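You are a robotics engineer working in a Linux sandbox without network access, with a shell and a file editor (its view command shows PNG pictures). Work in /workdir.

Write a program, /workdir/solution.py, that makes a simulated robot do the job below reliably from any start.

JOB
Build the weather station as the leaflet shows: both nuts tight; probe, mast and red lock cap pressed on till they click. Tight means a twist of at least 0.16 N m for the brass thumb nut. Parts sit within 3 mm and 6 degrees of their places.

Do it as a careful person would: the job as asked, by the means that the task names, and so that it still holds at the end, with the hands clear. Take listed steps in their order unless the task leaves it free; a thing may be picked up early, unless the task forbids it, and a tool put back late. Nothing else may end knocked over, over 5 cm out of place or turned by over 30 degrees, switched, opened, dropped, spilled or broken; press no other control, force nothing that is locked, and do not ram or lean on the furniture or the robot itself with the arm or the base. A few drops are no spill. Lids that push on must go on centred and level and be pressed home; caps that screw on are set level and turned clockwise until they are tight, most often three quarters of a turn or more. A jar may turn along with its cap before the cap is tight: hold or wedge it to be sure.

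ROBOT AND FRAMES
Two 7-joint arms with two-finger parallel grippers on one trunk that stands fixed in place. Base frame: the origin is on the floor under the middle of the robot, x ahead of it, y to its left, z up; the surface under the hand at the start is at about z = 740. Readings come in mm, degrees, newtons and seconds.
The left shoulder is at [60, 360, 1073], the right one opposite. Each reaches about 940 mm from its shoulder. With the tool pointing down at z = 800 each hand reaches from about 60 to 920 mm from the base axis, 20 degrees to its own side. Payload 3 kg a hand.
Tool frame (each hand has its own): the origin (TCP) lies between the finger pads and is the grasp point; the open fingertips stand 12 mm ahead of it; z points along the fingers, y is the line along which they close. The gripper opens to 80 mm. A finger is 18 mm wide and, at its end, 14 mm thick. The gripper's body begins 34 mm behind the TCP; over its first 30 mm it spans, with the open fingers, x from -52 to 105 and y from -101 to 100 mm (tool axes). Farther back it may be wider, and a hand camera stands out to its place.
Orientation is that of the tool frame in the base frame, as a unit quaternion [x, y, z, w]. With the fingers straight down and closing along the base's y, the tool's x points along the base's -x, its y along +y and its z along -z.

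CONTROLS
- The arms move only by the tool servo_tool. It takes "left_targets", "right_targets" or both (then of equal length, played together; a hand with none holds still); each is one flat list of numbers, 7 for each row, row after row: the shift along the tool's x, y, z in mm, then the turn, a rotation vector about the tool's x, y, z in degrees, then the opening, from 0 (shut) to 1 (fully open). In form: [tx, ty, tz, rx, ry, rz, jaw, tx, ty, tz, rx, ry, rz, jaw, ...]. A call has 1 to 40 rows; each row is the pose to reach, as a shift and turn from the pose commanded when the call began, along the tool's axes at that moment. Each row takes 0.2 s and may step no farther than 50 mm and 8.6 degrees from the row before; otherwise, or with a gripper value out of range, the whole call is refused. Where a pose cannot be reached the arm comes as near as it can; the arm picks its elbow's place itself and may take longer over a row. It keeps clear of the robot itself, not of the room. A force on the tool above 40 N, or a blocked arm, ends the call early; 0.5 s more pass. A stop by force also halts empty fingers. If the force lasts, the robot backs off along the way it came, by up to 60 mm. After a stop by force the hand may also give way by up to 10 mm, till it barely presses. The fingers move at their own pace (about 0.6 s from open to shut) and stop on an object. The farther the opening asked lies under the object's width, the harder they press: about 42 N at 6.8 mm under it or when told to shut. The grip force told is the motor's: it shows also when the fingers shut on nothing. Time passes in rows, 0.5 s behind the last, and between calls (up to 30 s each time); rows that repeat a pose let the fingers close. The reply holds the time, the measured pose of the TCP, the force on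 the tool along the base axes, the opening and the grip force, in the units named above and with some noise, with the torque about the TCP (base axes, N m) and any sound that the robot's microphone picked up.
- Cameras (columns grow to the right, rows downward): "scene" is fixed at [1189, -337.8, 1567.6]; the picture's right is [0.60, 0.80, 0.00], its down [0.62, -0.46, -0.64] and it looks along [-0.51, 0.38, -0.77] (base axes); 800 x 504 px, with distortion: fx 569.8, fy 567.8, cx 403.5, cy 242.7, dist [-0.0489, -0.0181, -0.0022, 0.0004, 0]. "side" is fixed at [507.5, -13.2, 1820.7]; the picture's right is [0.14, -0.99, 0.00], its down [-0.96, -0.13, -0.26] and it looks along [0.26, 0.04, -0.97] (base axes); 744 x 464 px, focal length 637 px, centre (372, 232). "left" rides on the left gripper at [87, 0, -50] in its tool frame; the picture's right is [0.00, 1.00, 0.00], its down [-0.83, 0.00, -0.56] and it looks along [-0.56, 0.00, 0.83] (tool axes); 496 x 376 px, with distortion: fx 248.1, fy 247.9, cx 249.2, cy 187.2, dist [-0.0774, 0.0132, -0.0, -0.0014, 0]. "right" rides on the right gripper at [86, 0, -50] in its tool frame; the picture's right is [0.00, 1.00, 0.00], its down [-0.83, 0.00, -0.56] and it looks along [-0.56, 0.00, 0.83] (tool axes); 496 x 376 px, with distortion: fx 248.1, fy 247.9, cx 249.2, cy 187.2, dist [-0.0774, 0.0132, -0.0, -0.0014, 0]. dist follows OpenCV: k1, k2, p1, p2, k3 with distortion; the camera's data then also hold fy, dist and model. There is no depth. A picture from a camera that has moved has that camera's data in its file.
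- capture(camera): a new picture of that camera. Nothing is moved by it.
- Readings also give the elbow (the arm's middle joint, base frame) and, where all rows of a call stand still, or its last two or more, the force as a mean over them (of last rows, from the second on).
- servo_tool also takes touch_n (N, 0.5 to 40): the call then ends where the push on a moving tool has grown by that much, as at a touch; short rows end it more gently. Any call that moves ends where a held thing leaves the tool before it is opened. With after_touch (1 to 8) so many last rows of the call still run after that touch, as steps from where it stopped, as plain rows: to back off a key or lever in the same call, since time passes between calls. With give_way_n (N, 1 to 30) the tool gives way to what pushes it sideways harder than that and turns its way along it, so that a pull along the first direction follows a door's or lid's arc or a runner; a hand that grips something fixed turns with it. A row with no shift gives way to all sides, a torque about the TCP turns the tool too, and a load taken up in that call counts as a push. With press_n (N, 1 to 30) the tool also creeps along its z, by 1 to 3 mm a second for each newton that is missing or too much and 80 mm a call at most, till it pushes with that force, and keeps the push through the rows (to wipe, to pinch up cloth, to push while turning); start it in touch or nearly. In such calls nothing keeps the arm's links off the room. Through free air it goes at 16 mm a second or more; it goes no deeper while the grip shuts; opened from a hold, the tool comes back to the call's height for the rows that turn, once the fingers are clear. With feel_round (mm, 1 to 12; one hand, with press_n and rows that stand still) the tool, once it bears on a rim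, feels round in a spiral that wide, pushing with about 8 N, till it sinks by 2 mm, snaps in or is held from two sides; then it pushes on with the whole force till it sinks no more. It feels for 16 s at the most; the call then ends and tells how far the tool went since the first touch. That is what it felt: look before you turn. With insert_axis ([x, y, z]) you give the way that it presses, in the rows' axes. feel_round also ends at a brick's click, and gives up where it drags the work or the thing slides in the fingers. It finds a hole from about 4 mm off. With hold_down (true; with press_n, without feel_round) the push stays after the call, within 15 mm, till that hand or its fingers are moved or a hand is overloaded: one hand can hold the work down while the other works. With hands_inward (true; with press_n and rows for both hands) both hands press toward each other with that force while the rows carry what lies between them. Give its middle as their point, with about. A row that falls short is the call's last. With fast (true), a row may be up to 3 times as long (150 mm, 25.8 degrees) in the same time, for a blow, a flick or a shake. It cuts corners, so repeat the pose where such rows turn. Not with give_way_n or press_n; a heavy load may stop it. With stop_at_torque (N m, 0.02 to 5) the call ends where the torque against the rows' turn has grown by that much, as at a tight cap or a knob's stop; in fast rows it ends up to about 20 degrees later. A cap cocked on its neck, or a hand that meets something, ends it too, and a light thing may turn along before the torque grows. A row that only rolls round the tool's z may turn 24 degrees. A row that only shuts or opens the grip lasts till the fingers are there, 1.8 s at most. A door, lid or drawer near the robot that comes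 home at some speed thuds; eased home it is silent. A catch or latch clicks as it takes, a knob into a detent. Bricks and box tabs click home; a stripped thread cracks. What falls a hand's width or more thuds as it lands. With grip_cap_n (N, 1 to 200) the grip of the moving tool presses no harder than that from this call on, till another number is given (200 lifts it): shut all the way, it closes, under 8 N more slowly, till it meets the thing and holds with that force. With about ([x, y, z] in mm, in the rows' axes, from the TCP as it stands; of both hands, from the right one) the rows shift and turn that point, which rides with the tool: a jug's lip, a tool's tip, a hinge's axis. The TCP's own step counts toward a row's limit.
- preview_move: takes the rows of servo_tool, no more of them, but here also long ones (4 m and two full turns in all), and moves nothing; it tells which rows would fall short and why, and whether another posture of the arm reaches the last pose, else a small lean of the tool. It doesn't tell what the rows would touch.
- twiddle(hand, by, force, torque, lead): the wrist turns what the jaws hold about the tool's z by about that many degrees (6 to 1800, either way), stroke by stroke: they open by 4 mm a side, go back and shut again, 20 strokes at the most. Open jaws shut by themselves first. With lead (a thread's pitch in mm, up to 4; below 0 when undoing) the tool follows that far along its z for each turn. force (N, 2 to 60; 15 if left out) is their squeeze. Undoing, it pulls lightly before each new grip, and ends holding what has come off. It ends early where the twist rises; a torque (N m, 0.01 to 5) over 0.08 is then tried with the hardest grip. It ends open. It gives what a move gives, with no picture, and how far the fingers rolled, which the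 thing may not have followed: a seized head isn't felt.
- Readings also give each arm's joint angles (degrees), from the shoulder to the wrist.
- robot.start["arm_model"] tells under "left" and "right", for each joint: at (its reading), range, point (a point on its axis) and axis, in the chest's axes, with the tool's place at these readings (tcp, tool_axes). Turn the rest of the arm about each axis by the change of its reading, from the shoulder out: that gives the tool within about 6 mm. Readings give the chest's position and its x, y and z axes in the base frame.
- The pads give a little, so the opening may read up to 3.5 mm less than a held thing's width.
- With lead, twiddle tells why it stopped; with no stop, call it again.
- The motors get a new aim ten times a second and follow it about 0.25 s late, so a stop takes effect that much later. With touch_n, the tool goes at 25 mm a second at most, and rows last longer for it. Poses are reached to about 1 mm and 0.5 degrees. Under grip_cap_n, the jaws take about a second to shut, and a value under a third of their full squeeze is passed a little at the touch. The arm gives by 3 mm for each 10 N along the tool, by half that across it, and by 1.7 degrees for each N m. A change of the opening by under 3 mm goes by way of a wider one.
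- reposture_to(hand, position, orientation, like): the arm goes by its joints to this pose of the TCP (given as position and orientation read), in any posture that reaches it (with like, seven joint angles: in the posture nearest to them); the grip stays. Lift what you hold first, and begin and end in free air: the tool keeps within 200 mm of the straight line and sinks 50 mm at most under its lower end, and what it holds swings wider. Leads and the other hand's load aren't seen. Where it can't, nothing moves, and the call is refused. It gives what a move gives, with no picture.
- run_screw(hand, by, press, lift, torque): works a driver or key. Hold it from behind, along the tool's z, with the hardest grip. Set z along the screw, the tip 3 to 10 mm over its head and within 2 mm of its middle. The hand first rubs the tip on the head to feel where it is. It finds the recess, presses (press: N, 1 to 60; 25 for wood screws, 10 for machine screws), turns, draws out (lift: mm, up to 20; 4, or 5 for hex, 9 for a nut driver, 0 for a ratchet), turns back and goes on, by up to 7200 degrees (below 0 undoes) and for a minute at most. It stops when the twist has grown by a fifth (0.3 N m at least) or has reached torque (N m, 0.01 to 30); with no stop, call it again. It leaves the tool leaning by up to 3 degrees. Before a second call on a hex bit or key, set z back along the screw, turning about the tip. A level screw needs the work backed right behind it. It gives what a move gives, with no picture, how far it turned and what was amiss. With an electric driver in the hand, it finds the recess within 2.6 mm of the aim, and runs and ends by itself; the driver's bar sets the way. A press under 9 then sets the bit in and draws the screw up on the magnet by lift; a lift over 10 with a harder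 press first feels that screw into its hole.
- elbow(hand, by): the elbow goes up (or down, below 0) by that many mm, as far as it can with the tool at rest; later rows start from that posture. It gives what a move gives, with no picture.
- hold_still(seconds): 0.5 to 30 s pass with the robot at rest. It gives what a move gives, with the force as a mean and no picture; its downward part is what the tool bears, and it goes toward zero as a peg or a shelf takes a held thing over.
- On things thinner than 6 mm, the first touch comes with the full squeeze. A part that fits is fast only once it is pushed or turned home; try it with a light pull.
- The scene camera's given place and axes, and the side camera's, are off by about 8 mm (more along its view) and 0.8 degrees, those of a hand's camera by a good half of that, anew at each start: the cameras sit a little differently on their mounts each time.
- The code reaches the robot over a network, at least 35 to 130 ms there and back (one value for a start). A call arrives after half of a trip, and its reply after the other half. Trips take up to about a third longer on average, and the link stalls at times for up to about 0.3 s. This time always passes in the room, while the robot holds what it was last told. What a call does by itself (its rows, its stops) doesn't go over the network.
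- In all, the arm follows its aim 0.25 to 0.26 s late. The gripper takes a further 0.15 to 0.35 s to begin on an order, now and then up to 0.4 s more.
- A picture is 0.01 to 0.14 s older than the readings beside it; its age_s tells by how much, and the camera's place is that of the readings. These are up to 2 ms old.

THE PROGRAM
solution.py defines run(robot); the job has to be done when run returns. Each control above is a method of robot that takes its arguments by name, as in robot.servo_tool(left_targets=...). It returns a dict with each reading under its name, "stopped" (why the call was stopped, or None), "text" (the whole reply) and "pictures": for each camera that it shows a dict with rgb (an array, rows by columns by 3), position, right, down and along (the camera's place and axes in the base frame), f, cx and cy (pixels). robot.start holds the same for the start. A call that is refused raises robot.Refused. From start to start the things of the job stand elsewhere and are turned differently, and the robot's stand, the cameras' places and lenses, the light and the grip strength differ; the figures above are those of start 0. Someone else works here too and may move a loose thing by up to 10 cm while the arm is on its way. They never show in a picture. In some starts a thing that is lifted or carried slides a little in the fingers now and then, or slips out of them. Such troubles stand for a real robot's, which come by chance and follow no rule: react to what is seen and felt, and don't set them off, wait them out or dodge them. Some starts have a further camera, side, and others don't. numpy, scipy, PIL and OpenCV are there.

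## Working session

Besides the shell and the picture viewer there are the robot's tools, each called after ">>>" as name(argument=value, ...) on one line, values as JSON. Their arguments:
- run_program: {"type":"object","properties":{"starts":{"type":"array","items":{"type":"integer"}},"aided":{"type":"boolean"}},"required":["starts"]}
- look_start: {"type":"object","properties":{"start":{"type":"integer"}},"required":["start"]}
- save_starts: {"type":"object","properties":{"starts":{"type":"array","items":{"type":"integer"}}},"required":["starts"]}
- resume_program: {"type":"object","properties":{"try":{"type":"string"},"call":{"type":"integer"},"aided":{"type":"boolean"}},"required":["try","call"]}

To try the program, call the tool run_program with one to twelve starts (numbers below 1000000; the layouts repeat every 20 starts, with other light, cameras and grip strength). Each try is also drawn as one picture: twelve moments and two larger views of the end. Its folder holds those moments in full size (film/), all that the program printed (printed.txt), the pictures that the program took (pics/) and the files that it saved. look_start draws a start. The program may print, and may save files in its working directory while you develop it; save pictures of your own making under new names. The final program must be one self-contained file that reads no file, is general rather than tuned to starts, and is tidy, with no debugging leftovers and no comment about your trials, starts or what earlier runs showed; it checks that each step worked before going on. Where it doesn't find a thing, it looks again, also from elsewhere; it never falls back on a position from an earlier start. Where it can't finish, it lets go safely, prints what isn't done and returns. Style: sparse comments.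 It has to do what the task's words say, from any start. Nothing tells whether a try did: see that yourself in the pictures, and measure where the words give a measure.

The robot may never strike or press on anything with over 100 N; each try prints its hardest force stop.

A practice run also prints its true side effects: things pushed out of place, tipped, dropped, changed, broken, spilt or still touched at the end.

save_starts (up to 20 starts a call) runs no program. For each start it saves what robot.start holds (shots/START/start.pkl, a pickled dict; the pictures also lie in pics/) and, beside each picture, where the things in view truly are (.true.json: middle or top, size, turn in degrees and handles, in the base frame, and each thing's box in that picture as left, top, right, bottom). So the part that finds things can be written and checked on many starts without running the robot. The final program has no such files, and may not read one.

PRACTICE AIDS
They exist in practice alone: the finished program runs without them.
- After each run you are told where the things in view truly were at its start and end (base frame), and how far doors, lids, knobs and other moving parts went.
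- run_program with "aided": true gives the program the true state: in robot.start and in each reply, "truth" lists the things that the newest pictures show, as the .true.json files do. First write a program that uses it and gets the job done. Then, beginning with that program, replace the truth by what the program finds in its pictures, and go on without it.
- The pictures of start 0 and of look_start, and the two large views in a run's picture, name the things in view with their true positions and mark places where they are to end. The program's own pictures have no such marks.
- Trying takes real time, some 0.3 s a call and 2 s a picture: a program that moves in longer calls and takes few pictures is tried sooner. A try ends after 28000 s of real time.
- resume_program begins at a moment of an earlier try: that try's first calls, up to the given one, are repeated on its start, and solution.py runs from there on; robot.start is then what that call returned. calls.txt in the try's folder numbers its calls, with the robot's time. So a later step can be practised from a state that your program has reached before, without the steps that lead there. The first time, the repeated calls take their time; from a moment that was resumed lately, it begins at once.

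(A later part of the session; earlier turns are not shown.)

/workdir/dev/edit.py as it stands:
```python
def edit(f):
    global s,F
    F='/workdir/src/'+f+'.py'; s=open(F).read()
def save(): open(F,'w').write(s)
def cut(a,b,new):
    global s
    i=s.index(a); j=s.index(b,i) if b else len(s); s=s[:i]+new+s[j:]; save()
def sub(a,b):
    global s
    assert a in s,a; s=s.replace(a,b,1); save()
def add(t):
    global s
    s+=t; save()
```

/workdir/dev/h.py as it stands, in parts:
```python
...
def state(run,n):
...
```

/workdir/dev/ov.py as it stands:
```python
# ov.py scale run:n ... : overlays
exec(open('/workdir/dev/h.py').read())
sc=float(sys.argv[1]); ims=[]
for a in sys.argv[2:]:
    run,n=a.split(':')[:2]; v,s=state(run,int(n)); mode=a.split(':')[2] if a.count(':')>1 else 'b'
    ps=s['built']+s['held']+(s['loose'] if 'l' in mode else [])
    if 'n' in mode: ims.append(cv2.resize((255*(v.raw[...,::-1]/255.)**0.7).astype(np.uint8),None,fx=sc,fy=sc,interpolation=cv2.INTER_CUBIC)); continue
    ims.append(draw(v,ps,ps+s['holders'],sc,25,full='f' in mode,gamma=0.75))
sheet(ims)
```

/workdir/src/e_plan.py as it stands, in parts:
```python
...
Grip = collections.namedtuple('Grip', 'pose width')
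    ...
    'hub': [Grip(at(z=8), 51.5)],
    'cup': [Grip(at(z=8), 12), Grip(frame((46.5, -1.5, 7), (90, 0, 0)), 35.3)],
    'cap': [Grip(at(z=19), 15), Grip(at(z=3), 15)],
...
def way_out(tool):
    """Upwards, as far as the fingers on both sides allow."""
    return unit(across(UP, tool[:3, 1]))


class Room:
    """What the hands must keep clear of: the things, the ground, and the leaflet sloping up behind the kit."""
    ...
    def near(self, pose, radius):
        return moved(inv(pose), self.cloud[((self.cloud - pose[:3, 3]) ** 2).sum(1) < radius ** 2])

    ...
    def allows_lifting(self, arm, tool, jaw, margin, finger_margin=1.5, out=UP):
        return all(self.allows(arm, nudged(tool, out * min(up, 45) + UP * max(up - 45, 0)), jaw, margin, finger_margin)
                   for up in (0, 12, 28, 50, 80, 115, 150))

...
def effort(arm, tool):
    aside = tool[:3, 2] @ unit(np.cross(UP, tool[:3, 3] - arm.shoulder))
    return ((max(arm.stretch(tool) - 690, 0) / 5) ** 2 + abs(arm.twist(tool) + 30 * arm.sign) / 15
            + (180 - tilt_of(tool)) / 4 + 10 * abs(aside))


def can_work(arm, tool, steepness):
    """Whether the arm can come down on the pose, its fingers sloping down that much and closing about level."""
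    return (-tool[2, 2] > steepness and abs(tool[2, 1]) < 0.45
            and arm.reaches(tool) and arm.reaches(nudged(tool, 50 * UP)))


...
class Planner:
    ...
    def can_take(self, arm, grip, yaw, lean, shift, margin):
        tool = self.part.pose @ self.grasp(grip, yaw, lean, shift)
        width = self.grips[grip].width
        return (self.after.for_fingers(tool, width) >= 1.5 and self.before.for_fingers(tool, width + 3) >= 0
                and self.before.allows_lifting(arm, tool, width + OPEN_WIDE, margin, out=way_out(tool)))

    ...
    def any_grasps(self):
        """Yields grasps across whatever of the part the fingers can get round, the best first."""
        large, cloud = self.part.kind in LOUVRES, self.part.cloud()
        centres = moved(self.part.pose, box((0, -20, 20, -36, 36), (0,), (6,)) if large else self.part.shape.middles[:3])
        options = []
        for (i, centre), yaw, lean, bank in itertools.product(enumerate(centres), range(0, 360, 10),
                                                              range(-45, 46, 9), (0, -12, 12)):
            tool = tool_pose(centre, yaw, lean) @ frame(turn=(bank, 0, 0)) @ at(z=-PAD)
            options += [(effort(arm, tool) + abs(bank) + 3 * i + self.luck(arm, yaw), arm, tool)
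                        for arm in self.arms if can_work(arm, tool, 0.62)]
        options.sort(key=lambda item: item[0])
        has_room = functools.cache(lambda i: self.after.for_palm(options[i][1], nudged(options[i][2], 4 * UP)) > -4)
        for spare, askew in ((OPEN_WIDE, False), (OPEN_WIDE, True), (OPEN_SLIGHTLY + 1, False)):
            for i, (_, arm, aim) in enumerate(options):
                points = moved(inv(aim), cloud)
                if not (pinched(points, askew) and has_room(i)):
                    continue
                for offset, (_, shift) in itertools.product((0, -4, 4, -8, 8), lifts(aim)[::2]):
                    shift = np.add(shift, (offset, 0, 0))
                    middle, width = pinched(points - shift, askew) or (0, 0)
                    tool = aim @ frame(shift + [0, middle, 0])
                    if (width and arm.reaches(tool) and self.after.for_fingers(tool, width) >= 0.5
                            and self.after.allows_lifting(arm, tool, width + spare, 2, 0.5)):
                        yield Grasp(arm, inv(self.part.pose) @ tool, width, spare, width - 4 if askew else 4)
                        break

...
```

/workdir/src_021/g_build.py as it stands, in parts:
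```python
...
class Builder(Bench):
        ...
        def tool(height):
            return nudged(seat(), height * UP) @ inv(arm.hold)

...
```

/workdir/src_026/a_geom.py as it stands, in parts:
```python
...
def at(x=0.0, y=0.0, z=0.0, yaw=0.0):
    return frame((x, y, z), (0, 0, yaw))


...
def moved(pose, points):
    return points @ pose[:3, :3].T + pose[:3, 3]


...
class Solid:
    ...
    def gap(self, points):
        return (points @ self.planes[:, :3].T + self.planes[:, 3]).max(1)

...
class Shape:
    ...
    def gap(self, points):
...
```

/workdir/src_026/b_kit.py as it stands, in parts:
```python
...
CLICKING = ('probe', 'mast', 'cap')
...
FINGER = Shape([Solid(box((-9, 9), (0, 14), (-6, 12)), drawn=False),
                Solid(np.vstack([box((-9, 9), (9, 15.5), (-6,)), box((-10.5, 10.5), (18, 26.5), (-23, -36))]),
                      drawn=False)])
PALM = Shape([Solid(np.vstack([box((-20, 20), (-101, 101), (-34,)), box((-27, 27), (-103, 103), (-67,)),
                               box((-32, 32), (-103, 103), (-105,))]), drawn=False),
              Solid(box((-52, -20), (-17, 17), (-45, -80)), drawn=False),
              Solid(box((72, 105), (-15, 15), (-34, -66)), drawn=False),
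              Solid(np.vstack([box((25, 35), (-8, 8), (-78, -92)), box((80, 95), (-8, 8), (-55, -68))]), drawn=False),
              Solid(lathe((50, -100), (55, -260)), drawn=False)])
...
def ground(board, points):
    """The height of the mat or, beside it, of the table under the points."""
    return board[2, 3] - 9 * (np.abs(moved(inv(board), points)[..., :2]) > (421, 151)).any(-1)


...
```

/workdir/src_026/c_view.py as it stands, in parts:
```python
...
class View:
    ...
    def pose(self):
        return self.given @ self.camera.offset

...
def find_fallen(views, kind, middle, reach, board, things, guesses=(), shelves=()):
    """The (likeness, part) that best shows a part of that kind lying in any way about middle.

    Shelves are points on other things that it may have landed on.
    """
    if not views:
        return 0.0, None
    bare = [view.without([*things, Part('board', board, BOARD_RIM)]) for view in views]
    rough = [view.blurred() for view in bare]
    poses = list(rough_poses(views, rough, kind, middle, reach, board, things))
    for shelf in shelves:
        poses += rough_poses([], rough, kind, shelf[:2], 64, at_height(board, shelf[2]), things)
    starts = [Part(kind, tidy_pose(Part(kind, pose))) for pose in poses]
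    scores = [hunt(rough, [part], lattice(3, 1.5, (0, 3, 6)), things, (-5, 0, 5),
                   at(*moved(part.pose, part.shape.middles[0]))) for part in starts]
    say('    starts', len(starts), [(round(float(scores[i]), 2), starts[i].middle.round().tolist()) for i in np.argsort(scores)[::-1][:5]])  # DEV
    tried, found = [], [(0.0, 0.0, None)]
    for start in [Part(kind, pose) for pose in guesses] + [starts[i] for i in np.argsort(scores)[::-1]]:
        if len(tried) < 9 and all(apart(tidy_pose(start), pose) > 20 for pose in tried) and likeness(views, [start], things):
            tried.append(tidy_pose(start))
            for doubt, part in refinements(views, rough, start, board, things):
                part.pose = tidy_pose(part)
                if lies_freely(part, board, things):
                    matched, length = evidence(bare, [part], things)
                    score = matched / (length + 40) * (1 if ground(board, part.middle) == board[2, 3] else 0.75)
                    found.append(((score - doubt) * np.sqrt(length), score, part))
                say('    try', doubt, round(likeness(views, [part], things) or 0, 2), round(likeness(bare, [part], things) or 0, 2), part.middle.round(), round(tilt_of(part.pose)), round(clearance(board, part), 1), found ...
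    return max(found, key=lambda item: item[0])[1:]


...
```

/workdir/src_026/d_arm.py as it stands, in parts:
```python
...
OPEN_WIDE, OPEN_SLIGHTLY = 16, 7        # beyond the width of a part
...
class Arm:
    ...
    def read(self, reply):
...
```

View /tmp/a.png

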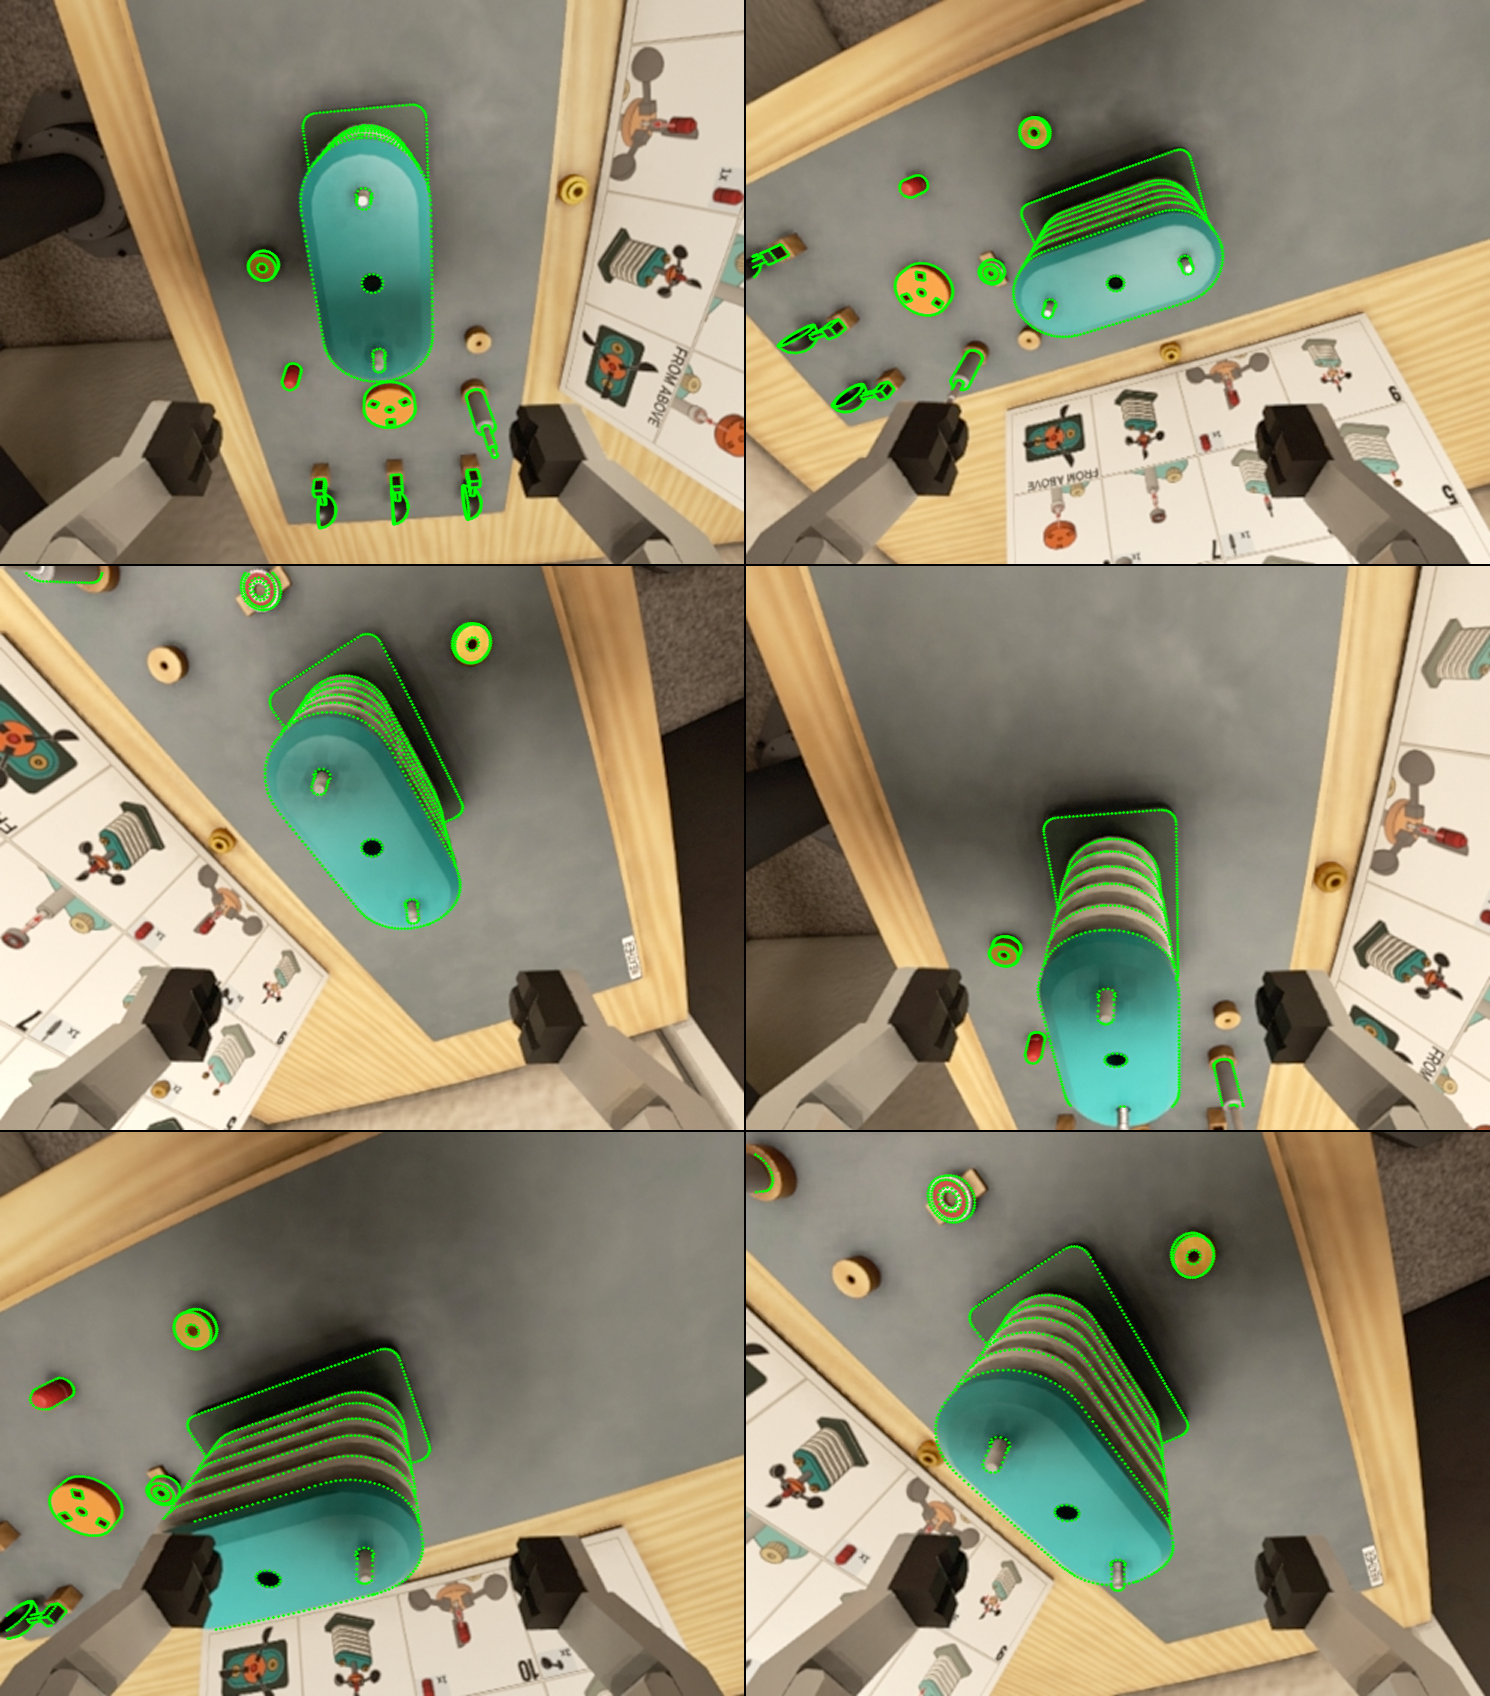

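```bash
cd /workdir && python3 - <<'EOF'
exec(open('dev/edit.py').read())
edit('c_view')
sub("score = matched / (length + 40) * (1 if ground(board, part.middle) == board[2, 3] else 0.75)","score = matched / (length + 40)")
EOF
f() { sed -n $2p runs/$1/log.txt | grep -v "^$\|    try\|starts" | sed 's/ q[-0-9,]*//' | cut -c1-170; echo ...; }; f 025_start4 420,433; f 025_start4 728,740; f 025_start4 807,822; f 025_start4 1792,1806; f 025_start4 2077,2093; f 025_start4 2144,2162
```

```text
placed plate 0.66 [0.18 0.03 0.14] 0.10 -0.20
DONE plate
=== plan plate [676.18  48.39 775.72] 172 plan
=== plan plate [676.18  48.39 775.72] 172 aside
handover left cost 57.12 gap 23.95 at [ 689.98 -130.24  927.98] [ 0.2  -0.97 -0.14] [-0.    1.    0.08]
aside left 59.29 [640.99 214.32 769.12]
  551.2 l 8  [664.0 89.5 919.6] e[0.7 -1.0 0.2] r0.4 F[0.8 0.0 0.0] Mz0.00 op75.9 el271
  553.0 l 6  [663.6 90.1 823.8] e[0.3 -0.4 -0.8] r0.4 F[-0.1 0.7 0.9] Mz0.02 op75.9 el259
  pic 40 left drift 0.77
track plate 1 [(0.35), (0.37)] [0.79 0.32 0.  ] -1.12
TROUBLE the plate is not where it was
  556.0 l 8  [717.2 63.0 939.6] e[-0.4 1.1 -1.4] r0.5 F[0.2 -0.3 -0.5] Mz-0.01 op79.8 el257
...
=== plan roof [836.66 147.46 763.03] 173 plan
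=== plan roof [836.66 147.46 763.03] 173 aside
handover left cost 60.89 gap 27.05 at [ 689.98 -130.24  927.98] [ 0.2  -0.97 -0.14] [-0.    1.    0.08]
aside left 63.28 [772.28 265.29 763.03]
  910.6 l 8  [795.4 109.4 929.9] e[-0.5 0.5 0.3] r0.1 F[0.0 0.7 -0.1] Mz0.02 op80.1 el267
  912.8 l 8  [809.0 165.6 929.4] e[0.2 0.2 -0.2] r0.3 F[-1.0 0.3 -0.8] Mz-0.01 op80.1 el324
  914.9 l 8  [807.2 172.0 809.1] e[-3.2 -0.5 -0.3] r0.2 F[-0.7 -0.3 -0.5] Mz0.02 op80.1 el326
  pic 66 left drift 0.87
track roof 1 [(0.33), (0.33)] [-0.99  0.44 -0.  ] -0.16
TROUBLE the roof is not where it was
  916.2 l 2  [808.5 172.0 869.8] e[0.1 -0.2 1.0] r0.2 F[0.4 0.4 -1.1] Mz0.04 op80.1 el330
...
=== plan roof [836.83 146.14 760.15] 180 plan
=== plan roof [836.83 146.14 760.15] 180 aside
handover left cost 49.89 gap 24.88 at [ 689.98 -130.24  927.98] [ 0.2  -0.97 -0.14] [-0.    1.    0.08]
aside left 62.88 [771.78 264.78 760.15]
  996.9 l 8  [795.2 107.1 925.9] e[-0.6 -0.6 -0.7] r0.4 F[0.6 -0.5 0.7] Mz0.00 op80.1 el276
  999.0 l 8  [809.2 164.1 926.7] e[-0.3 -0.6 0.1] r0.4 F[0.2 -0.3 0.7] Mz-0.01 op80.1 el332
  1000.1 l 0 elbow=0.13 [809.5 163.8 926.5] e[0.0 -0.9 -0.1] r0.2 F[0.2 -0.6 0.4] Mz0.02 op80.1 el311 left hand out of reach, approached as far as the arm can: row 1
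  1002.3 l 8  [810.3 170.8 808.8] e[-0.9 -1.0 -0.4] r0.2 F[0.2 0.4 -0.1] Mz-0.04 op80.1 el312
  pic 73 left drift 0.85
track roof 1 [(0.72), (0.72)] [-0.04  0.05  0.  ] -0.08
  1005.1 l 3 touch=8 [810.5 171.5 764.1] e[-1.1 -0.9 -0.3] r0.1 F[-0.4 -0.2 0.7] Mz-0.03 op80.1 el310
  1006.8 l 3  [810.5 171.7 763.9] e[-1.1 -0.7 -0.5] r0.2 F[0.6 -0.1 -0.8] Mz-0.01 op57.7 el310
TROUBLE the roof is not between the fingers
  1008.4 l 3  [810.5 171.7 764.0] e[-1.1 -0.7 -0.4] r0.2 F[-0.2 -0.4 -0.7] Mz0.00 op65.7 el310
...
rotor 0.44 [754.19  41.25 922.67] [-1.09  5.24 57.05] 243.10
placed cup 0.51 [0.46 0.06 0.1 ] 5.90 0.50
DONE cup
=== plan cup [ 669.91 -260.53  765.98] 2 plan
direct right lean 6 lift 0.00 yaw 180 180 release 0 cost 21.36
  2060.9 r 8  [667.2 -264.3 999.6] e[-2.7 -2.5 -1.3] r0.4 F[0.6 0.6 0.3] Mz0.03 op28.1 el-366
  2063.0 r 8  [668.9 -260.8 827.4] e[-1.0 1.0 1.5] r0.3 F[-0.2 -0.4 0.5] Mz-0.03 op28.1 el-377
  pic 148 right drift 1.32
track cup 1 [(0.43), (0.43)] [0.05 0.55 0.  ] 0.01
  2065.8 r 3 touch=8 [669.7 -263.0 779.3] e[-0.6 -1.4 -1.1] r0.2 F[0.1 -0.3 0.0] Mz0.04 op28.1 el-377
  2066.7 r 2  [669.6 -261.3 780.3] e[-0.9 -1.1 -1.4] r0.3 F[0.5 0.1 0.7] Mz0.00 op28.1 el-375
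  2068.1 r 3  [669.7 -261.8 779.5] e[-0.8 -1.6 -2.2] r0.3 F[0.7 -0.2 -0.1] Mz0.03 op18.2 el-378
TROUBLE the cup is not between the fingers
  2069.7 r 3  [669.7 -261.8 779.5] e[-0.8 -1.6 -2.2] r0.3 F[-0.4 0.1 -0.3] Mz-0.02 op26.1 el-378
...
=== plan cap [690.9  -49.68 755.52] 90 plan
=== plan cap [690.9  -49.68 755.52] 90 aside
handover right cost 34.88 gap 12.22 at [654.85 129.74 957.98] [ 0.04  0.11 -0.99] [ 0.13 -0.99  0.  ]
aside right 24.84 [ 663.41 -172.17  755.52]
  2438.8 r 8  [684.6 -41.3 934.5] e[0.4 2.6 -0.0] r0.2 F[-0.4 0.2 -0.1] Mz0.01 op40.9 el-269
  2440.6 r 6  [682.2 -39.2 807.4] e[-2.0 4.7 -0.1] r0.3 F[0.5 -0.8 0.2] Mz0.02 op40.9 el-252
  pic 173 right drift 0.97
track cap 1 [(0.59), (0.59)] [0.83 0.17 0.  ] -0.06
  2443.3 r 3 touch=8 [685.9 -45.9 762.3] e[0.6 -1.5 -0.2] r0.3 F[0.6 0.1 -0.2] Mz-0.01 op40.9 el-249
  2444.2 r 2  [685.6 -44.6 762.4] e[1.0 -2.0 -0.3] r0.2 F[0.3 -1.2 -0.5] Mz0.03 op40.9 el-248
  2445.2 r 2  [685.6 -44.7 762.4] e[1.5 -2.8 -0.4] r0.3 F[-0.5 0.7 0.4] Mz-0.01 op40.9 el-248
  2446.1 r 2  [685.6 -44.7 762.4] e[2.0 -3.6 -0.5] r0.3 F[-0.6 -0.6 0.0] Mz0.01 op40.9 el-248
  2447.5 r 3  [685.6 -44.7 762.4] e[2.0 -3.6 -0.5] r0.3 F[0.2 -0.4 0.2] Mz0.03 op0.0 el-248 #1: the held thing left the tool
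TROUBLE the cap is not between the fingers
  2448.8 r 3  [685.6 -44.7 762.4] e[0.0 0.0 0.0] r0.0 F[-1.1 0.2 -0.4] Mz0.00 op8.0 el-248
...
=== plan cap [693.07 -28.13 755.52] 90 plan
=== plan cap [693.07 -28.13 755.52] 90 aside
direct right lean 48 lift 6.02 yaw -180 -165 release 0 cost 53.76
aside right 26.80 [ 662.4  -172.24  755.52]
  2519.9 r 8  [652.2 48.6 980.4] e[-1.0 0.9 0.7] r0.3 F[0.3 0.7 0.4] Mz-0.02 op42.4 el-225
  2522.2 r 8  [686.6 -19.5 980.4] e[-1.0 -0.1 0.7] r0.1 F[-0.4 -1.0 0.0] Mz0.01 op42.4 el-278
  2524.2 r 7  [690.7 -21.7 809.9] e[3.1 -2.3 0.9] r0.1 F[0.3 0.6 0.5] Mz-0.01 op42.4 el-250
  pic 180 right drift 0.40
track cap 1 [(0.53), (0.5)] [1.22 0.49 0.  ] 0.32
  2526.9 r 3 touch=8 [688.7 -19.8 764.6] e[0.5 -1.2 0.8] r0.4 F[-0.1 -0.4 -0.3] Mz0.01 op42.4 el-240
  2527.9 r 2  [688.5 -18.7 763.5] e[0.2 -0.8 0.2] r0.3 F[0.1 0.1 0.5] Mz-0.05 op42.4 el-237
  2529.4 r 3  [688.5 -18.7 763.5] e[0.2 -0.8 0.2] r0.3 F[1.3 -0.3 -0.1] Mz-0.01 op25.9 el-237
hold [  2.   -10.26   7.75] planned [  2.27 -10.26   8.16]
  2530.8 r 4  [686.5 -17.7 794.2] e[-1.8 0.2 0.9] r0.3 F[0.4 0.2 -0.4] Mz-0.02 op25.9 el-247
  2533.9 r 8  [662.7 -130.5 830.7] e[-0.3 3.9 1.0] r0.2 F[-0.6 -0.4 -0.4] Mz0.02 op14.8 el-308
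TROUBLE the cap slipped out of the fingers
  2536.2 r 3  [662.1 -130.9 830.5] e[-0.9 3.5 0.8] r0.2 F[0.9 -0.5 -0.4] Mz0.03 op22.4 el-310
...
```

```bash
cd /workdir && g() { grep -n "$2" runs/$1/log.txt | head -$3 | cut -d: -f1 | while read n; do sed -n $((n-$4)),${n}p runs/$1/log.txt | grep -v "^$\|    try\|starts\|  pic" | sed 's/ q[-0-9,]*//' | cut -c1-170; echo ...; done; }; g 025_start8 "probe is not between" 2 16; g 025_start11 "probe is not between" 2 16; g 025_start9 "met something" 3 14; g 025_start7 "does not go on" 1 70
```

```text
=== plan probe [738.05  37.91 769.23] 90 plan
=== plan probe [738.05  37.91 769.23] 90 aside
direct right lean -78 lift 1.53 yaw 0 -90 release 0 cost 47.40
aside right 26.08 [ 646.09 -155.11  756.23]
  244.6 l 0 elbow=0.05 [717.8 -4.1 893.5] e[0.7 0.2 0.9] r0.2 F[0.5 -0.2 0.6] Mz-0.01 op80.0 el215 left hand out of reach, approached as far as the arm can: row 1
  246.8 l 8  [676.1 111.5 1022.4] e[1.4 1.1 2.4] r0.5 F[-0.6 -0.5 1.4] Mz0.05 op80.0 el285
  249.1 l 8  [591.3 340.4 1021.1] e[1.3 0.4 1.1] r0.3 F[-0.1 0.2 -0.1] Mz0.00 op80.0 el354
  251.5 r 8  [710.7 -31.7 1020.2] e[0.9 -0.4 1.2] r0.3 F[-0.3 -0.4 -0.1] Mz0.03 op42.1 el-288
  254.1 r 10  [726.2 6.6 825.6] e[1.6 -0.7 2.1] r0.1 F[0.2 -0.2 0.5] Mz0.01 op42.1 el-239
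track probe 1 [(0.5), (0.52)] [ 1.23  1.62 -0.  ] 0.68
  257.1 r 3 touch=8 [726.2 10.4 778.1] e[0.4 1.5 0.1] r0.2 F[0.5 -0.5 1.4] Mz0.01 op42.1 el-230
  258.1 r 2  [726.4 8.6 778.0] e[0.6 1.1 -0.3] r0.2 F[-0.3 0.6 -0.2] Mz-0.03 op42.1 el-229
  259.9 r 3  [726.4 8.5 778.0] e[0.6 1.0 -0.3] r0.2 F[-0.2 0.7 0.4] Mz0.04 op13.7 el-229
TROUBLE the probe is not between the fingers
...
close probe 0.40 [844.36 -64.43 760.82] [ 0.22  0.96 -0.17]
=== plan probe [840.83 -79.79 763.62] 100 plan
=== plan probe [840.83 -79.79 763.62] 100 aside
direct left lean -78 lift 1.52 yaw 0 -90 release 0 cost 50.71
aside right 27.52 [ 632.27 -208.72  763.62]
  192.3 r 9  [853.7 -49.5 813.5] e[0.5 -1.2 -1.7] r0.1 F[0.1 0.3 -0.9] Mz-0.03 op44.1 el-246
track probe 1 [(0.5), (0.5)] [ 0.77 -0.27 -0.  ] 0.36
  195.1 r 3 touch=8 [854.9 -47.6 770.3] e[1.2 0.5 -0.5] r0.1 F[-0.4 0.0 -0.3] Mz0.02 op44.1 el-240
  196.0 r 2  [853.6 -48.6 770.5] e[0.8 0.2 -0.2] r0.1 F[1.0 0.8 0.5] Mz-0.02 op44.1 el-243
  197.8 r 3  [853.6 -48.5 770.6] e[0.8 0.3 -0.1] r0.1 F[-0.7 0.7 0.9] Mz0.00 op0.0 el-243
TROUBLE the probe is not between the fingers
...
=== plan mast [818.28 -56.68 760.61] 92 plan
=== plan mast [818.28 -56.68 760.61] 92 aside
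direct left lean 48 lift 3.04 yaw -180 -120 release 0 cost 40.50
aside right 7.70 [669.65 -14.16 759.59]
  957.0 r 8  [820.4 -75.5 911.2] e[-0.6 -0.8 0.5] r0.1 F[-0.3 0.6 0.6] Mz-0.01 op23.7 el-260
  959.1 r 8  [848.1 -68.7 909.4] e[-0.4 -0.6 -1.3] r0.2 F[0.6 0.3 -0.6] Mz-0.01 op23.7 el-266
  961.4 r 8  [867.7 -63.0 878.9] e[-1.4 0.2 0.1] r0.2 F[0.7 0.1 -0.5] Mz0.01 op23.7 el-268
  962.2 r 0 elbow=0.33 [867.9 -62.6 877.9] e[-1.2 0.6 -0.9] r0.2 F[0.1 0.0 0.3] Mz0.01 op23.7 el-270 right hand out of reach, approached as far as the arm can: row 1
  963.8 r 5  [867.3 -64.9 812.4] e[-1.8 -1.7 -2.6] r0.2 F[-0.2 0.1 0.0] Mz0.02 op23.7 el-268
track mast 1 [(0.41), (0.45)] [-1.59  0.01  0.  ] 0.79
  966.3 r 3 touch=8 [868.3 -63.5 782.7] e[0.3 -1.4 12.2] r1.2 F[2.1 0.2 0.5] Mz-0.15 op23.7 el-262 #2: TOUCH
TROUBLE the fingers met something above the mast
...
close mast 0.34 [848.45 -60.13 758.58] [ 0.99 -0.12 -0.03]
=== plan mast [818.67 -56.67 759.59] 92 plan
=== plan mast [818.67 -56.67 759.59] 92 aside
direct left lean 48 lift 3.04 yaw -180 -120 release 0 cost 40.51
aside right 7.63 [669.69 -13.84 759.59]
  995.0 r 8  [820.6 -73.8 911.7] e[-0.2 0.4 -0.0] r0.7 F[0.2 -0.2 -0.3] Mz0.01 op23.1 el-247
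  997.2 r 8  [848.9 -66.2 911.9] e[0.2 1.4 0.2] r0.6 F[0.2 0.0 0.0] Mz0.02 op23.1 el-252
  999.3 r 8  [869.0 -60.3 881.9] e[-0.6 2.3 2.8] r0.6 F[0.5 0.7 1.3] Mz-0.04 op23.1 el-257
  1000.9 r 5  [869.3 -60.0 816.6] e[-0.3 2.6 2.6] r0.6 F[0.4 1.3 -0.5] Mz-0.03 op23.1 el-251
track mast 1 [(0.4), (0.4)] [1.24 0.07 0.  ] -0.69
  1003.8 r 3 touch=8 [871.8 -63.2 774.1] e[1.0 0.5 5.6] r1.3 F[0.3 -0.9 0.1] Mz0.06 op23.1 el-252 #3: TOUCH
TROUBLE the fingers met something above the mast
...
=== plan mast [819.01 -56.07 759.59] 92 plan
=== plan mast [819.01 -56.07 759.59] 92 aside
direct right lean 84 lift 0.00 yaw -180 -105 release 0 cost 40.23
aside right 7.67 [ 610.14 -181.76  759.59]
  1451.4 l 8  [598.9 420.7 1019.6] e[0.7 0.6 -0.4] r0.4 F[-0.1 0.4 0.5] Mz-0.02 op79.7 el368
  1453.5 l 8  [590.5 341.0 1020.4] e[0.5 1.0 0.4] r0.5 F[1.2 0.6 0.1] Mz-0.01 op79.7 el355
  1455.8 r 8  [680.6 -250.1 1021.1] e[0.7 0.6 -0.3] r0.2 F[-0.5 -0.3 0.7] Mz-0.01 op24.0 el-330
  1457.9 r 8  [769.6 -161.8 1021.6] e[0.3 0.2 0.2] r0.3 F[-0.6 0.1 0.0] Mz-0.02 op24.0 el-298
  1460.2 r 8  [859.7 -74.4 1022.0] e[1.0 -1.0 0.6] r0.2 F[0.6 -0.5 1.0] Mz-0.01 op24.0 el-268
  1462.8 r 10  [871.8 -60.8 815.8] e[1.9 1.5 1.8] r0.5 F[0.2 0.0 0.4] Mz0.01 op24.0 el-249
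track mast 1 [(0.38), (0.38)] [ 0.57 -0.07  0.  ] -0.49
  1465.5 r 3 touch=8 [871.2 -62.7 775.4] e[1.3 0.5 6.9] r1.7 F[0.3 0.0 0.8] Mz0.03 op24.0 el-251 #3: TOUCH
TROUBLE the fingers met something above the mast
...
close cup 0.35 [ 859.29 -231.73  756.78] [ 0.94  0.25 -0.23]
=== plan cup [ 669.45 -260.13  766.94] 2 plan
direct right lean -12 lift 3.04 yaw 180 180 release 0 cost 38.94
  1154.5 r 8  [779.2 -228.8 841.6] e[-0.6 0.4 -1.0] r0.1 F[0.1 -0.5 -1.0] Mz-0.02 op28.8 el-291
  1156.7 r 8  [712.3 -247.7 841.4] e[0.4 -0.1 -1.2] r0.3 F[-0.5 -1.1 0.6] Mz-0.01 op28.8 el-323
  1158.8 r 8  [670.1 -258.8 829.2] e[0.6 0.4 -0.7] r0.3 F[0.2 -0.1 -0.3] Mz0.01 op28.8 el-342
track cup 1 [(0.35), (0.35)] [0.54 0.81 0.  ] -0.07
  1161.6 r 3 touch=8 [670.8 -259.6 783.9] e[1.2 -1.0 -1.4] r0.3 F[-0.7 0.5 -0.5] Mz-0.02 op28.8 el-341
  1162.5 r 2  [669.8 -258.7 784.8] e[0.8 -1.1 -1.2] r0.3 F[-0.5 0.4 0.2] Mz0.00 op28.8 el-338
  1164.1 r 3  [669.7 -258.7 784.8] e[0.7 -1.1 -1.2] r0.3 F[-0.4 0.3 -0.4] Mz-0.01 op11.1 el-339
hold [-2.58 -0.   17.68] planned [-2.16 -0.   17.83]
  1165.5 r 4  [670.4 -258.9 816.1] e[1.4 -1.3 0.1] r0.3 F[0.5 0.7 -0.9] Mz-0.03 op11.1 el-340
  1168.1 r 8  [701.4 -151.8 844.6] e[-0.4 0.3 -1.5] r0.3 F[0.0 -0.1 -0.8] Mz0.02 op11.1 el-332
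  1169.2 r 0 elbow=0.12 [701.5 -151.5 844.5] e[-0.3 0.6 -1.6] r0.3 F[0.2 0.6 -1.2] Mz0.00 op11.1 el-297 right hand out of reach, approached as far as the arm can: row 1
  1171.3 r 8  [715.7 -108.2 922.4] e[0.6 0.2 -1.7] r0.3 F[0.3 -0.3 -0.2] Mz-0.02 op11.1 el-298
  1173.5 r 8  [738.9 -32.4 958.5] e[1.1 1.2 -1.6] r0.4 F[-0.9 -0.7 -0.2] Mz-0.01 op11.1 el-284
  1174.8 r 0 elbow=0.02 [738.9 -31.9 958.8] e[1.1 1.7 -1.3] r0.1 F[0.3 0.4 -0.5] Mz-0.04 op11.1 el-246 right hand out of reach, approached as far as the arm can: row 1
  1177.4 r 10  [764.6 54.9 984.9] e[0.2 1.2 -1.6] r0.1 F[-1.1 0.2 -0.4] Mz-0.03 op11.1 el-219
check_hold [(0.56), (0.36), (0.4)] [ 0.57 -0.15  0.46] [ 0. -0. -0.]
track foot 14 [(0.4), (0.4)] [-0.25  0.47  0.  ] 0.00
track hub 2 [(0.35), (0.44)] [ 0.25 -0.09 -0.  ] 11.94
rotor 0.43 [750.74  45.77 924.14] [-4.69  1.31 57.09] 132.00
  1181.8 r 3  [760.9 56.1 968.5] e[-1.1 0.3 -0.2] r0.2 F[-0.7 0.2 -0.2] Mz0.06 op11.1 el-225
  1182.8 r 2  [761.8 57.0 968.4] e[-1.1 1.1 -0.3] r0.2 F[-0.5 -0.1 -0.2] Mz0.04 op11.1 el-227
  1183.8 r 2  [762.3 56.2 968.9] e[-0.8 0.9 0.2] r0.2 F[-0.7 -0.2 -0.4] Mz0.03 op11.1 el-227
height 13.80 off [ 0.31 -0.1 ] False
  1185.1 r 3 touch=4 [763.1 56.3 963.7] e[0.0 1.0 9.3] r0.2 F[0.5 0.2 1.4] Mz0.02 op11.1 el-228 #3: TOUCH
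height 8.60 off [ 1.11 -0.  ] False
  1202.3 r 5 press=8 feel_=3 [764.3 56.6 962.6] e[1.2 1.3 -1.0] r0.4 F[0.6 1.8 8.3] Mz-0.01 op11.1 el-226 went: [1.6, 0.1, -0.6]
height 7.50 off [2.34 0.43] False
height 7.50 off [2.34 0.43] False
  1203.4 r 2 touch=4 [764.9 56.5 963.1] e[0.6 -0.1 8.5] r0.0 F[1.2 -0.1 3.0] Mz-0.01 op11.1 el-226 #2: TOUCH
height 8.00 off [2.94 0.33] False
  1220.6 r 5 press=8 feel_=3 [763.9 60.0 962.0] e[-0.4 3.4 -0.6] r0.3 F[-0.8 -1.2 7.8] Mz0.02 op11.1 el-227 went: [-0.6, 3.0, -0.9]
height 6.90 off [1.98 3.72] False
height 6.90 off [1.98 3.72] False
  1221.7 r 2 touch=4 [764.0 60.5 962.6] e[0.1 0.5 8.0] r0.0 F[0.5 -0.1 2.7] Mz0.00 op11.1 el-226 #2: TOUCH
height 7.50 off [2.08 4.22] False
  1238.7 r 5 press=8 feel_=3 [764.5 61.3 961.6] e[0.6 1.3 -0.4] r0.4 F[0.9 1.0 7.0] Mz0.00 op11.1 el-227 went: [1.0, 1.0, -1.0]
height 6.50 off [2.59 5.1 ] False
height 6.50 off [2.59 5.1 ] False
  1239.8 r 2 touch=4 [764.3 61.3 962.1] e[-0.2 0.0 7.5] r0.2 F[1.0 2.5 4.5] Mz0.02 op11.1 el-229 #2: TOUCH
height 7.00 off [2.41 5.15] False
  1256.8 r 5 press=8 feel_=3 [765.8 61.1 961.3] e[1.3 -0.2 -0.3] r0.8 F[2.2 4.4 8.2] Mz-0.01 op11.1 el-229 went: [1.6, -0.1, -0.7]
height 6.20 off [3.93 4.88] False
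height 6.20 off [3.93 4.88] False
  1258.1 r 4 touch=8 [766.5 58.2 975.0] e[0.7 -2.9 -5.1] r1.2 F[-0.6 0.0 -0.3] Mz0.02 op11.1 el-229
  1259.0 r 0 elbow=0.29 [766.6 58.2 975.1] e[0.2 -0.6 -0.9] r0.4 F[0.2 0.2 0.3] Mz-0.02 op11.1 el-229 right hand out of reach, approached as far as the arm can: row 1
  1260.6 r 5  [762.0 55.0 986.5] e[-0.0 -1.2 -0.6] r0.1 F[-0.2 0.3 -0.1] Mz0.00 op11.1 el-234
check_hold [(0.57), (0.55), (0.44)] [-0.02 -0.01 -0.01] [-0. -0.  0.]
track foot 14 [(0.35), (0.34)] [-0.11  0.17  0.  ] 0.36
track hub 2 [(0.15), (0.4)] [ 0.15 -0.36  0.  ] 24.92
rotor 0.40 [750.8   45.6  924.22] [-4.67 -0.72 57.1 ] 157.00
TROUBLE the cup does not go on
...
```

```bash
cd /workdir && grep -n -B4 "met something" runs/025_start9/log.txt | grep "pic" ; cd dev; cat > t44.py <<'EOF'
from h import *
for n,p in ((int(sys.argv[1]),[868.3,-63.5,782.7]),(int(sys.argv[2]),[871.8,-63.2,774.1])):
    v,s=state('025_start9',n); T=v.tool.copy(); T[:3,3]=p
    print(T[:3,:3].T, 'back',s['back'])
    for t in s['built']+s['loose']+s['holders']:
        r=Room([t],s['board']); l=r.near(T,95); l[:,1]=np.abs(l[:,1])-12
        f=FINGER.gap(l); pl=PALM.gap(r.near(T,260))
        if min(f,pl)<25: print(t.kind,t.position,f,pl)
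    x,y,z=moved(T,PALM.cloud).T; print('leaflet',(s['back']+.62*(z-749)-x).min())
EOF
python3 t44.py $(grep -B4 "met something" ../runs/025_start9/log.txt | grep "pic" | awk '{print $2}' | head -2); python3 ov.py 2 025_start9:$(grep -B4 "met something" ../runs/025_start9/log.txt | grep "pic" | awk '{print $2}' | head -1):fl
```

```text
797-  pic 58 right drift 1.52
863-  pic 61 right drift 1.47
1489-  pic 101 right drift 1.62
[[ 0.89 -0.    0.45]
 [-0.   -1.   -0.  ]
 [ 0.45  0.   -0.89]] back 934.1023021305699
foot [757.98  46.37 749.37] 30.0 18.955157827987044
plate [757.89  46.49 813.75] 30.0 24.864573553183618
plate [757.9   47.04 830.59] 30.0 15.474952810954107
plate [758.01  46.26 847.46] 30.0 5.8689418120134285
roof [757.99  45.42 863.66] 30.0 2.4998668411888616
nut [761.54   4.44 876.06] 30.0 20.439248059222514
mast [818.28 -56.68 760.61] 6.8250395206371195 28.04436638063438
holder [840.87 -84.67 763.37] 14.292253508125896 30.0
leaflet 56.766695529303206
[[ 0.89  0.    0.46]
 [ 0.   -1.    0.  ]
 [ 0.46 -0.   -0.89]] back 934.1023021305699
foot [758.02  45.86 749.37] 30.0 21.21710998980916
plate [757.93  45.98 813.75] 30.0 21.605204981361844
plate [757.94  46.53 830.59] 30.0 12.064471458653905
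plate [758.05  45.75 847.46] 30.0 3.553876508017595
roof [758.03  44.91 863.66] 30.0 10.987658089432756
nut [761.5    3.92 876.06] 30.0 17.658213302186844
mast [818.67 -56.67 759.59] 6.153317930441517 21.934590722938765
holder [840.87 -84.67 763.37] 13.624920667789638 25.37101586998341
leaflet 49.2830517091038
```

View /tmp/a.png

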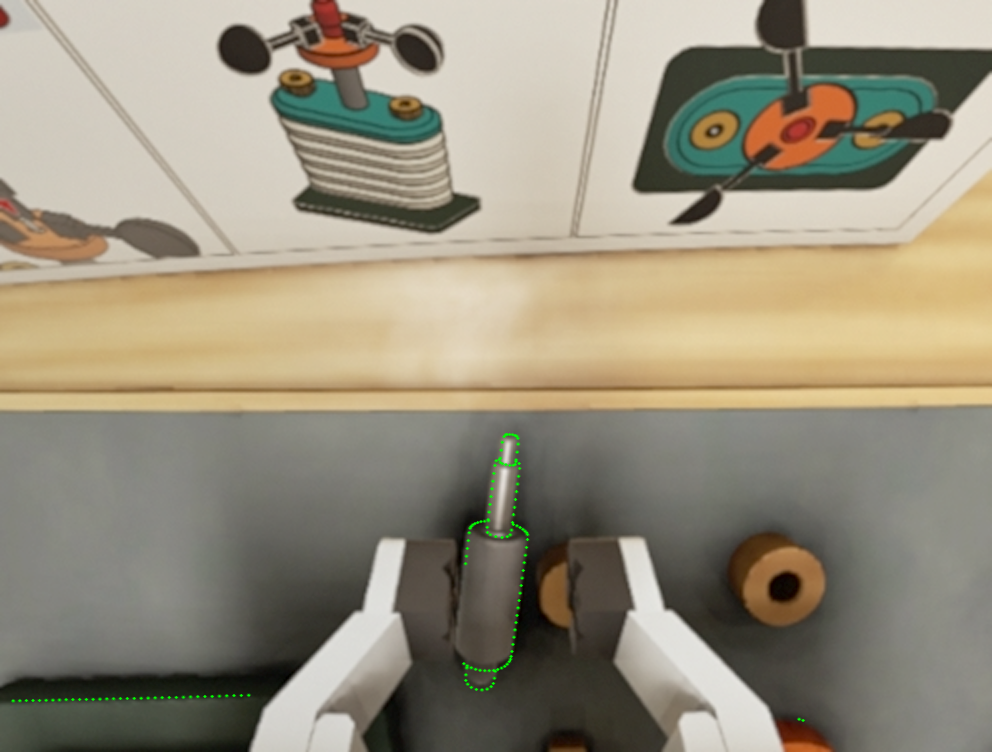

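```bash
cd /workdir && python3 - <<'EOF'
exec(open('dev/edit.py').read())
edit('e_plan')
sub("'cup': [Grip(at(z=8), 12),","'cup': [Grip(at(z=8.5), 12),")
sub("self.before.allows_lifting(arm, tool, width + OPEN_WIDE, margin, out=way_out(tool)))","self.before.allows_lifting(arm, tool, width + OPEN_WIDE, max(margin, 5), out=way_out(tool)))")
sub('''            options += [(effort(arm, tool) + abs(bank) + 3 * i + self.luck(arm, yaw), arm, tool)
                        for arm in self.arms if can_work(arm, tool, 0.62)]
''','''            lengthwise = (self.part.kind in CLICKING) * abs(tool[:3, 1] @ self.part.pose[:3, 2])
            options += [(effort(arm, tool) + abs(bank) + 3 * i + 40 * lengthwise + self.luck(arm, yaw), arm, tool)
                        for arm in self.arms if lengthwise < 0.6 and can_work(arm, tool, 0.62)]
''')
sub("allows_lifting(arm, tool, width + spare, 2, 0.5)):","allows_lifting(arm, tool, width + spare, 5, 0.5)):")
sub("width - 4 if askew else 4)","width - 4 if askew else max(4, width / 3))")
EOF
cd dev; cat t9.py; (timeout 550 python3 t17.py probe,mast,cap 6 1 > /tmp/o1.txt 2>&1 &) ; timeout 500 python3 t9.py 0 2>&1 | tail -25; sleep 200; cat /tmp/o1.txt
```

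```text
from fake import *
import h
msgs=[]
h.say=lambda *a: msgs.append(' '.join(f'{x:.0f}' if isinstance(x,float) else str(x) for x in a)) if a[0] in('direct','TROUBLE','handover','aside','carry','STRAIN') else 0
for i in map(int,sys.argv[1].split(',')):
    r,b=setup(i); t=time.time(); t0=0; x0=b.built[0].position.copy()
    for kind in b.build():
        if len(sys.argv)>2 or r.worst[0]<3 or r.unreach: print('  ',kind,[m[:60] for m in msgs],'sim',round(r.t-t0),'worst',r.worst[0],'unreach',r.unreach,'eases',r.eases,'strain',r.strain)
        msgs.clear(); t0=r.t; r.worst=(99,''); r.unreach=0; r.eases=0; r.strain=(0,)
    b.stand_clear(); print(i,'sim',round(r.t),'calls',r.calls,'cpu',round(time.time()-t),'drawn',b.built[0].position-x0)
Traceback (most recent call last):
  File "/workdir/dev/t9.py", line 7, in <module>
    for kind in b.build():
                ~~~~~~~^^
  File "/workdir/src/g_build.py", line 405, in build
    self.mount('probe', foot, [at(z=28)], 12)
    ~~~~~~~~~~^^^^^^^^^^^^^^^^^^^^^^^^^^^^^^^
  File "/workdir/src/g_build.py", line 315, in mount
    self.insert(plan, seat, entry)
    ~~~~~~~~~~~^^^^^^^^^^^^^^^^^^^
  File "/workdir/src/g_build.py", line 170, in insert
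    arm.settle(nudged(first, nearer * unit(across(view.eye - part.position, UP))))
                                                  ^^^^^^^^
AttributeError: 'NoneType' object has no attribute 'eye'
Trying again: the right hand was stopped on its way
Trying again: the right hand was stopped on its way
Trying again: the right hand was stopped on its way
Trying again: the right hand was stopped on its way
Trying again: the right hand was stopped on its way
Trying again: the right hand was stopped on its way
Trying again: the right hand was stopped on its way
Trying again: the right hand was stopped on its way
Trying again: the right hand was stopped on its way
Trying again: the right hand was stopped on its way
Trying again: the right hand was stopped on its way
probe 0 [854. -15.] ['carry [-25.98  15.     0.  ] left [-42.  -', 'aside right 19 [ 630.39 -181.97  756.66]', 'STRAIN 2 [2.3 2.5 2.7 2.7 2.7 2.7] [  35.82   29.84  -24.09  137.03  -17.82  -32.99 -146.06]', 'TROUBLE the right hand was stopped on its ', 'STRAIN 2 [2.2 2.4 2.6 2.6 2.6 2.6] [  20.22   28.25   -4.9   137.72   -4.17  -32.22 -163.62]', 'TROUBLE the right hand was stopped on its '] worst 7.9 [849.0, -17.0, 800.0] unreach 0 eases 13 strain 2.0 ('right', [36.0, 30.0, -24.0, 137.0, -18.0, -33.0, -146.0]) cpu 26
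Traceback (most recent call last):
  File "/workdir/dev/t17.py", line 42, in <module>
    for k in b.build(): pass
             ~~~~~~~^^
  File "/workdir/src/g_build.py", line 405, in build
    self.mount('probe', foot, [at(z=28)], 12)
    ~~~~~~~~~~^^^^^^^^^^^^^^^^^^^^^^^^^^^^^^^
  File "/workdir/dev/t17.py", line 33, in test
    mount(kind,base,places,entry); q=b.built.pop(); b.loose.append(q)
    ~~~~~^^^^^^^^^^^^^^^^^^^^^^^^
  File "/workdir/src/g_build.py", line 315, in mount
    self.insert(plan, seat, entry)
    ~~~~~~~~~~~^^^^^^^^^^^^^^^^^^^
  File "/workdir/src/g_build.py", line 170, in insert
    arm.settle(nudged(first, nearer * unit(across(view.eye - part.position, UP))))
                                                  ^^^^^^^^
AttributeError: type object 'V' has no attribute 'eye'
```

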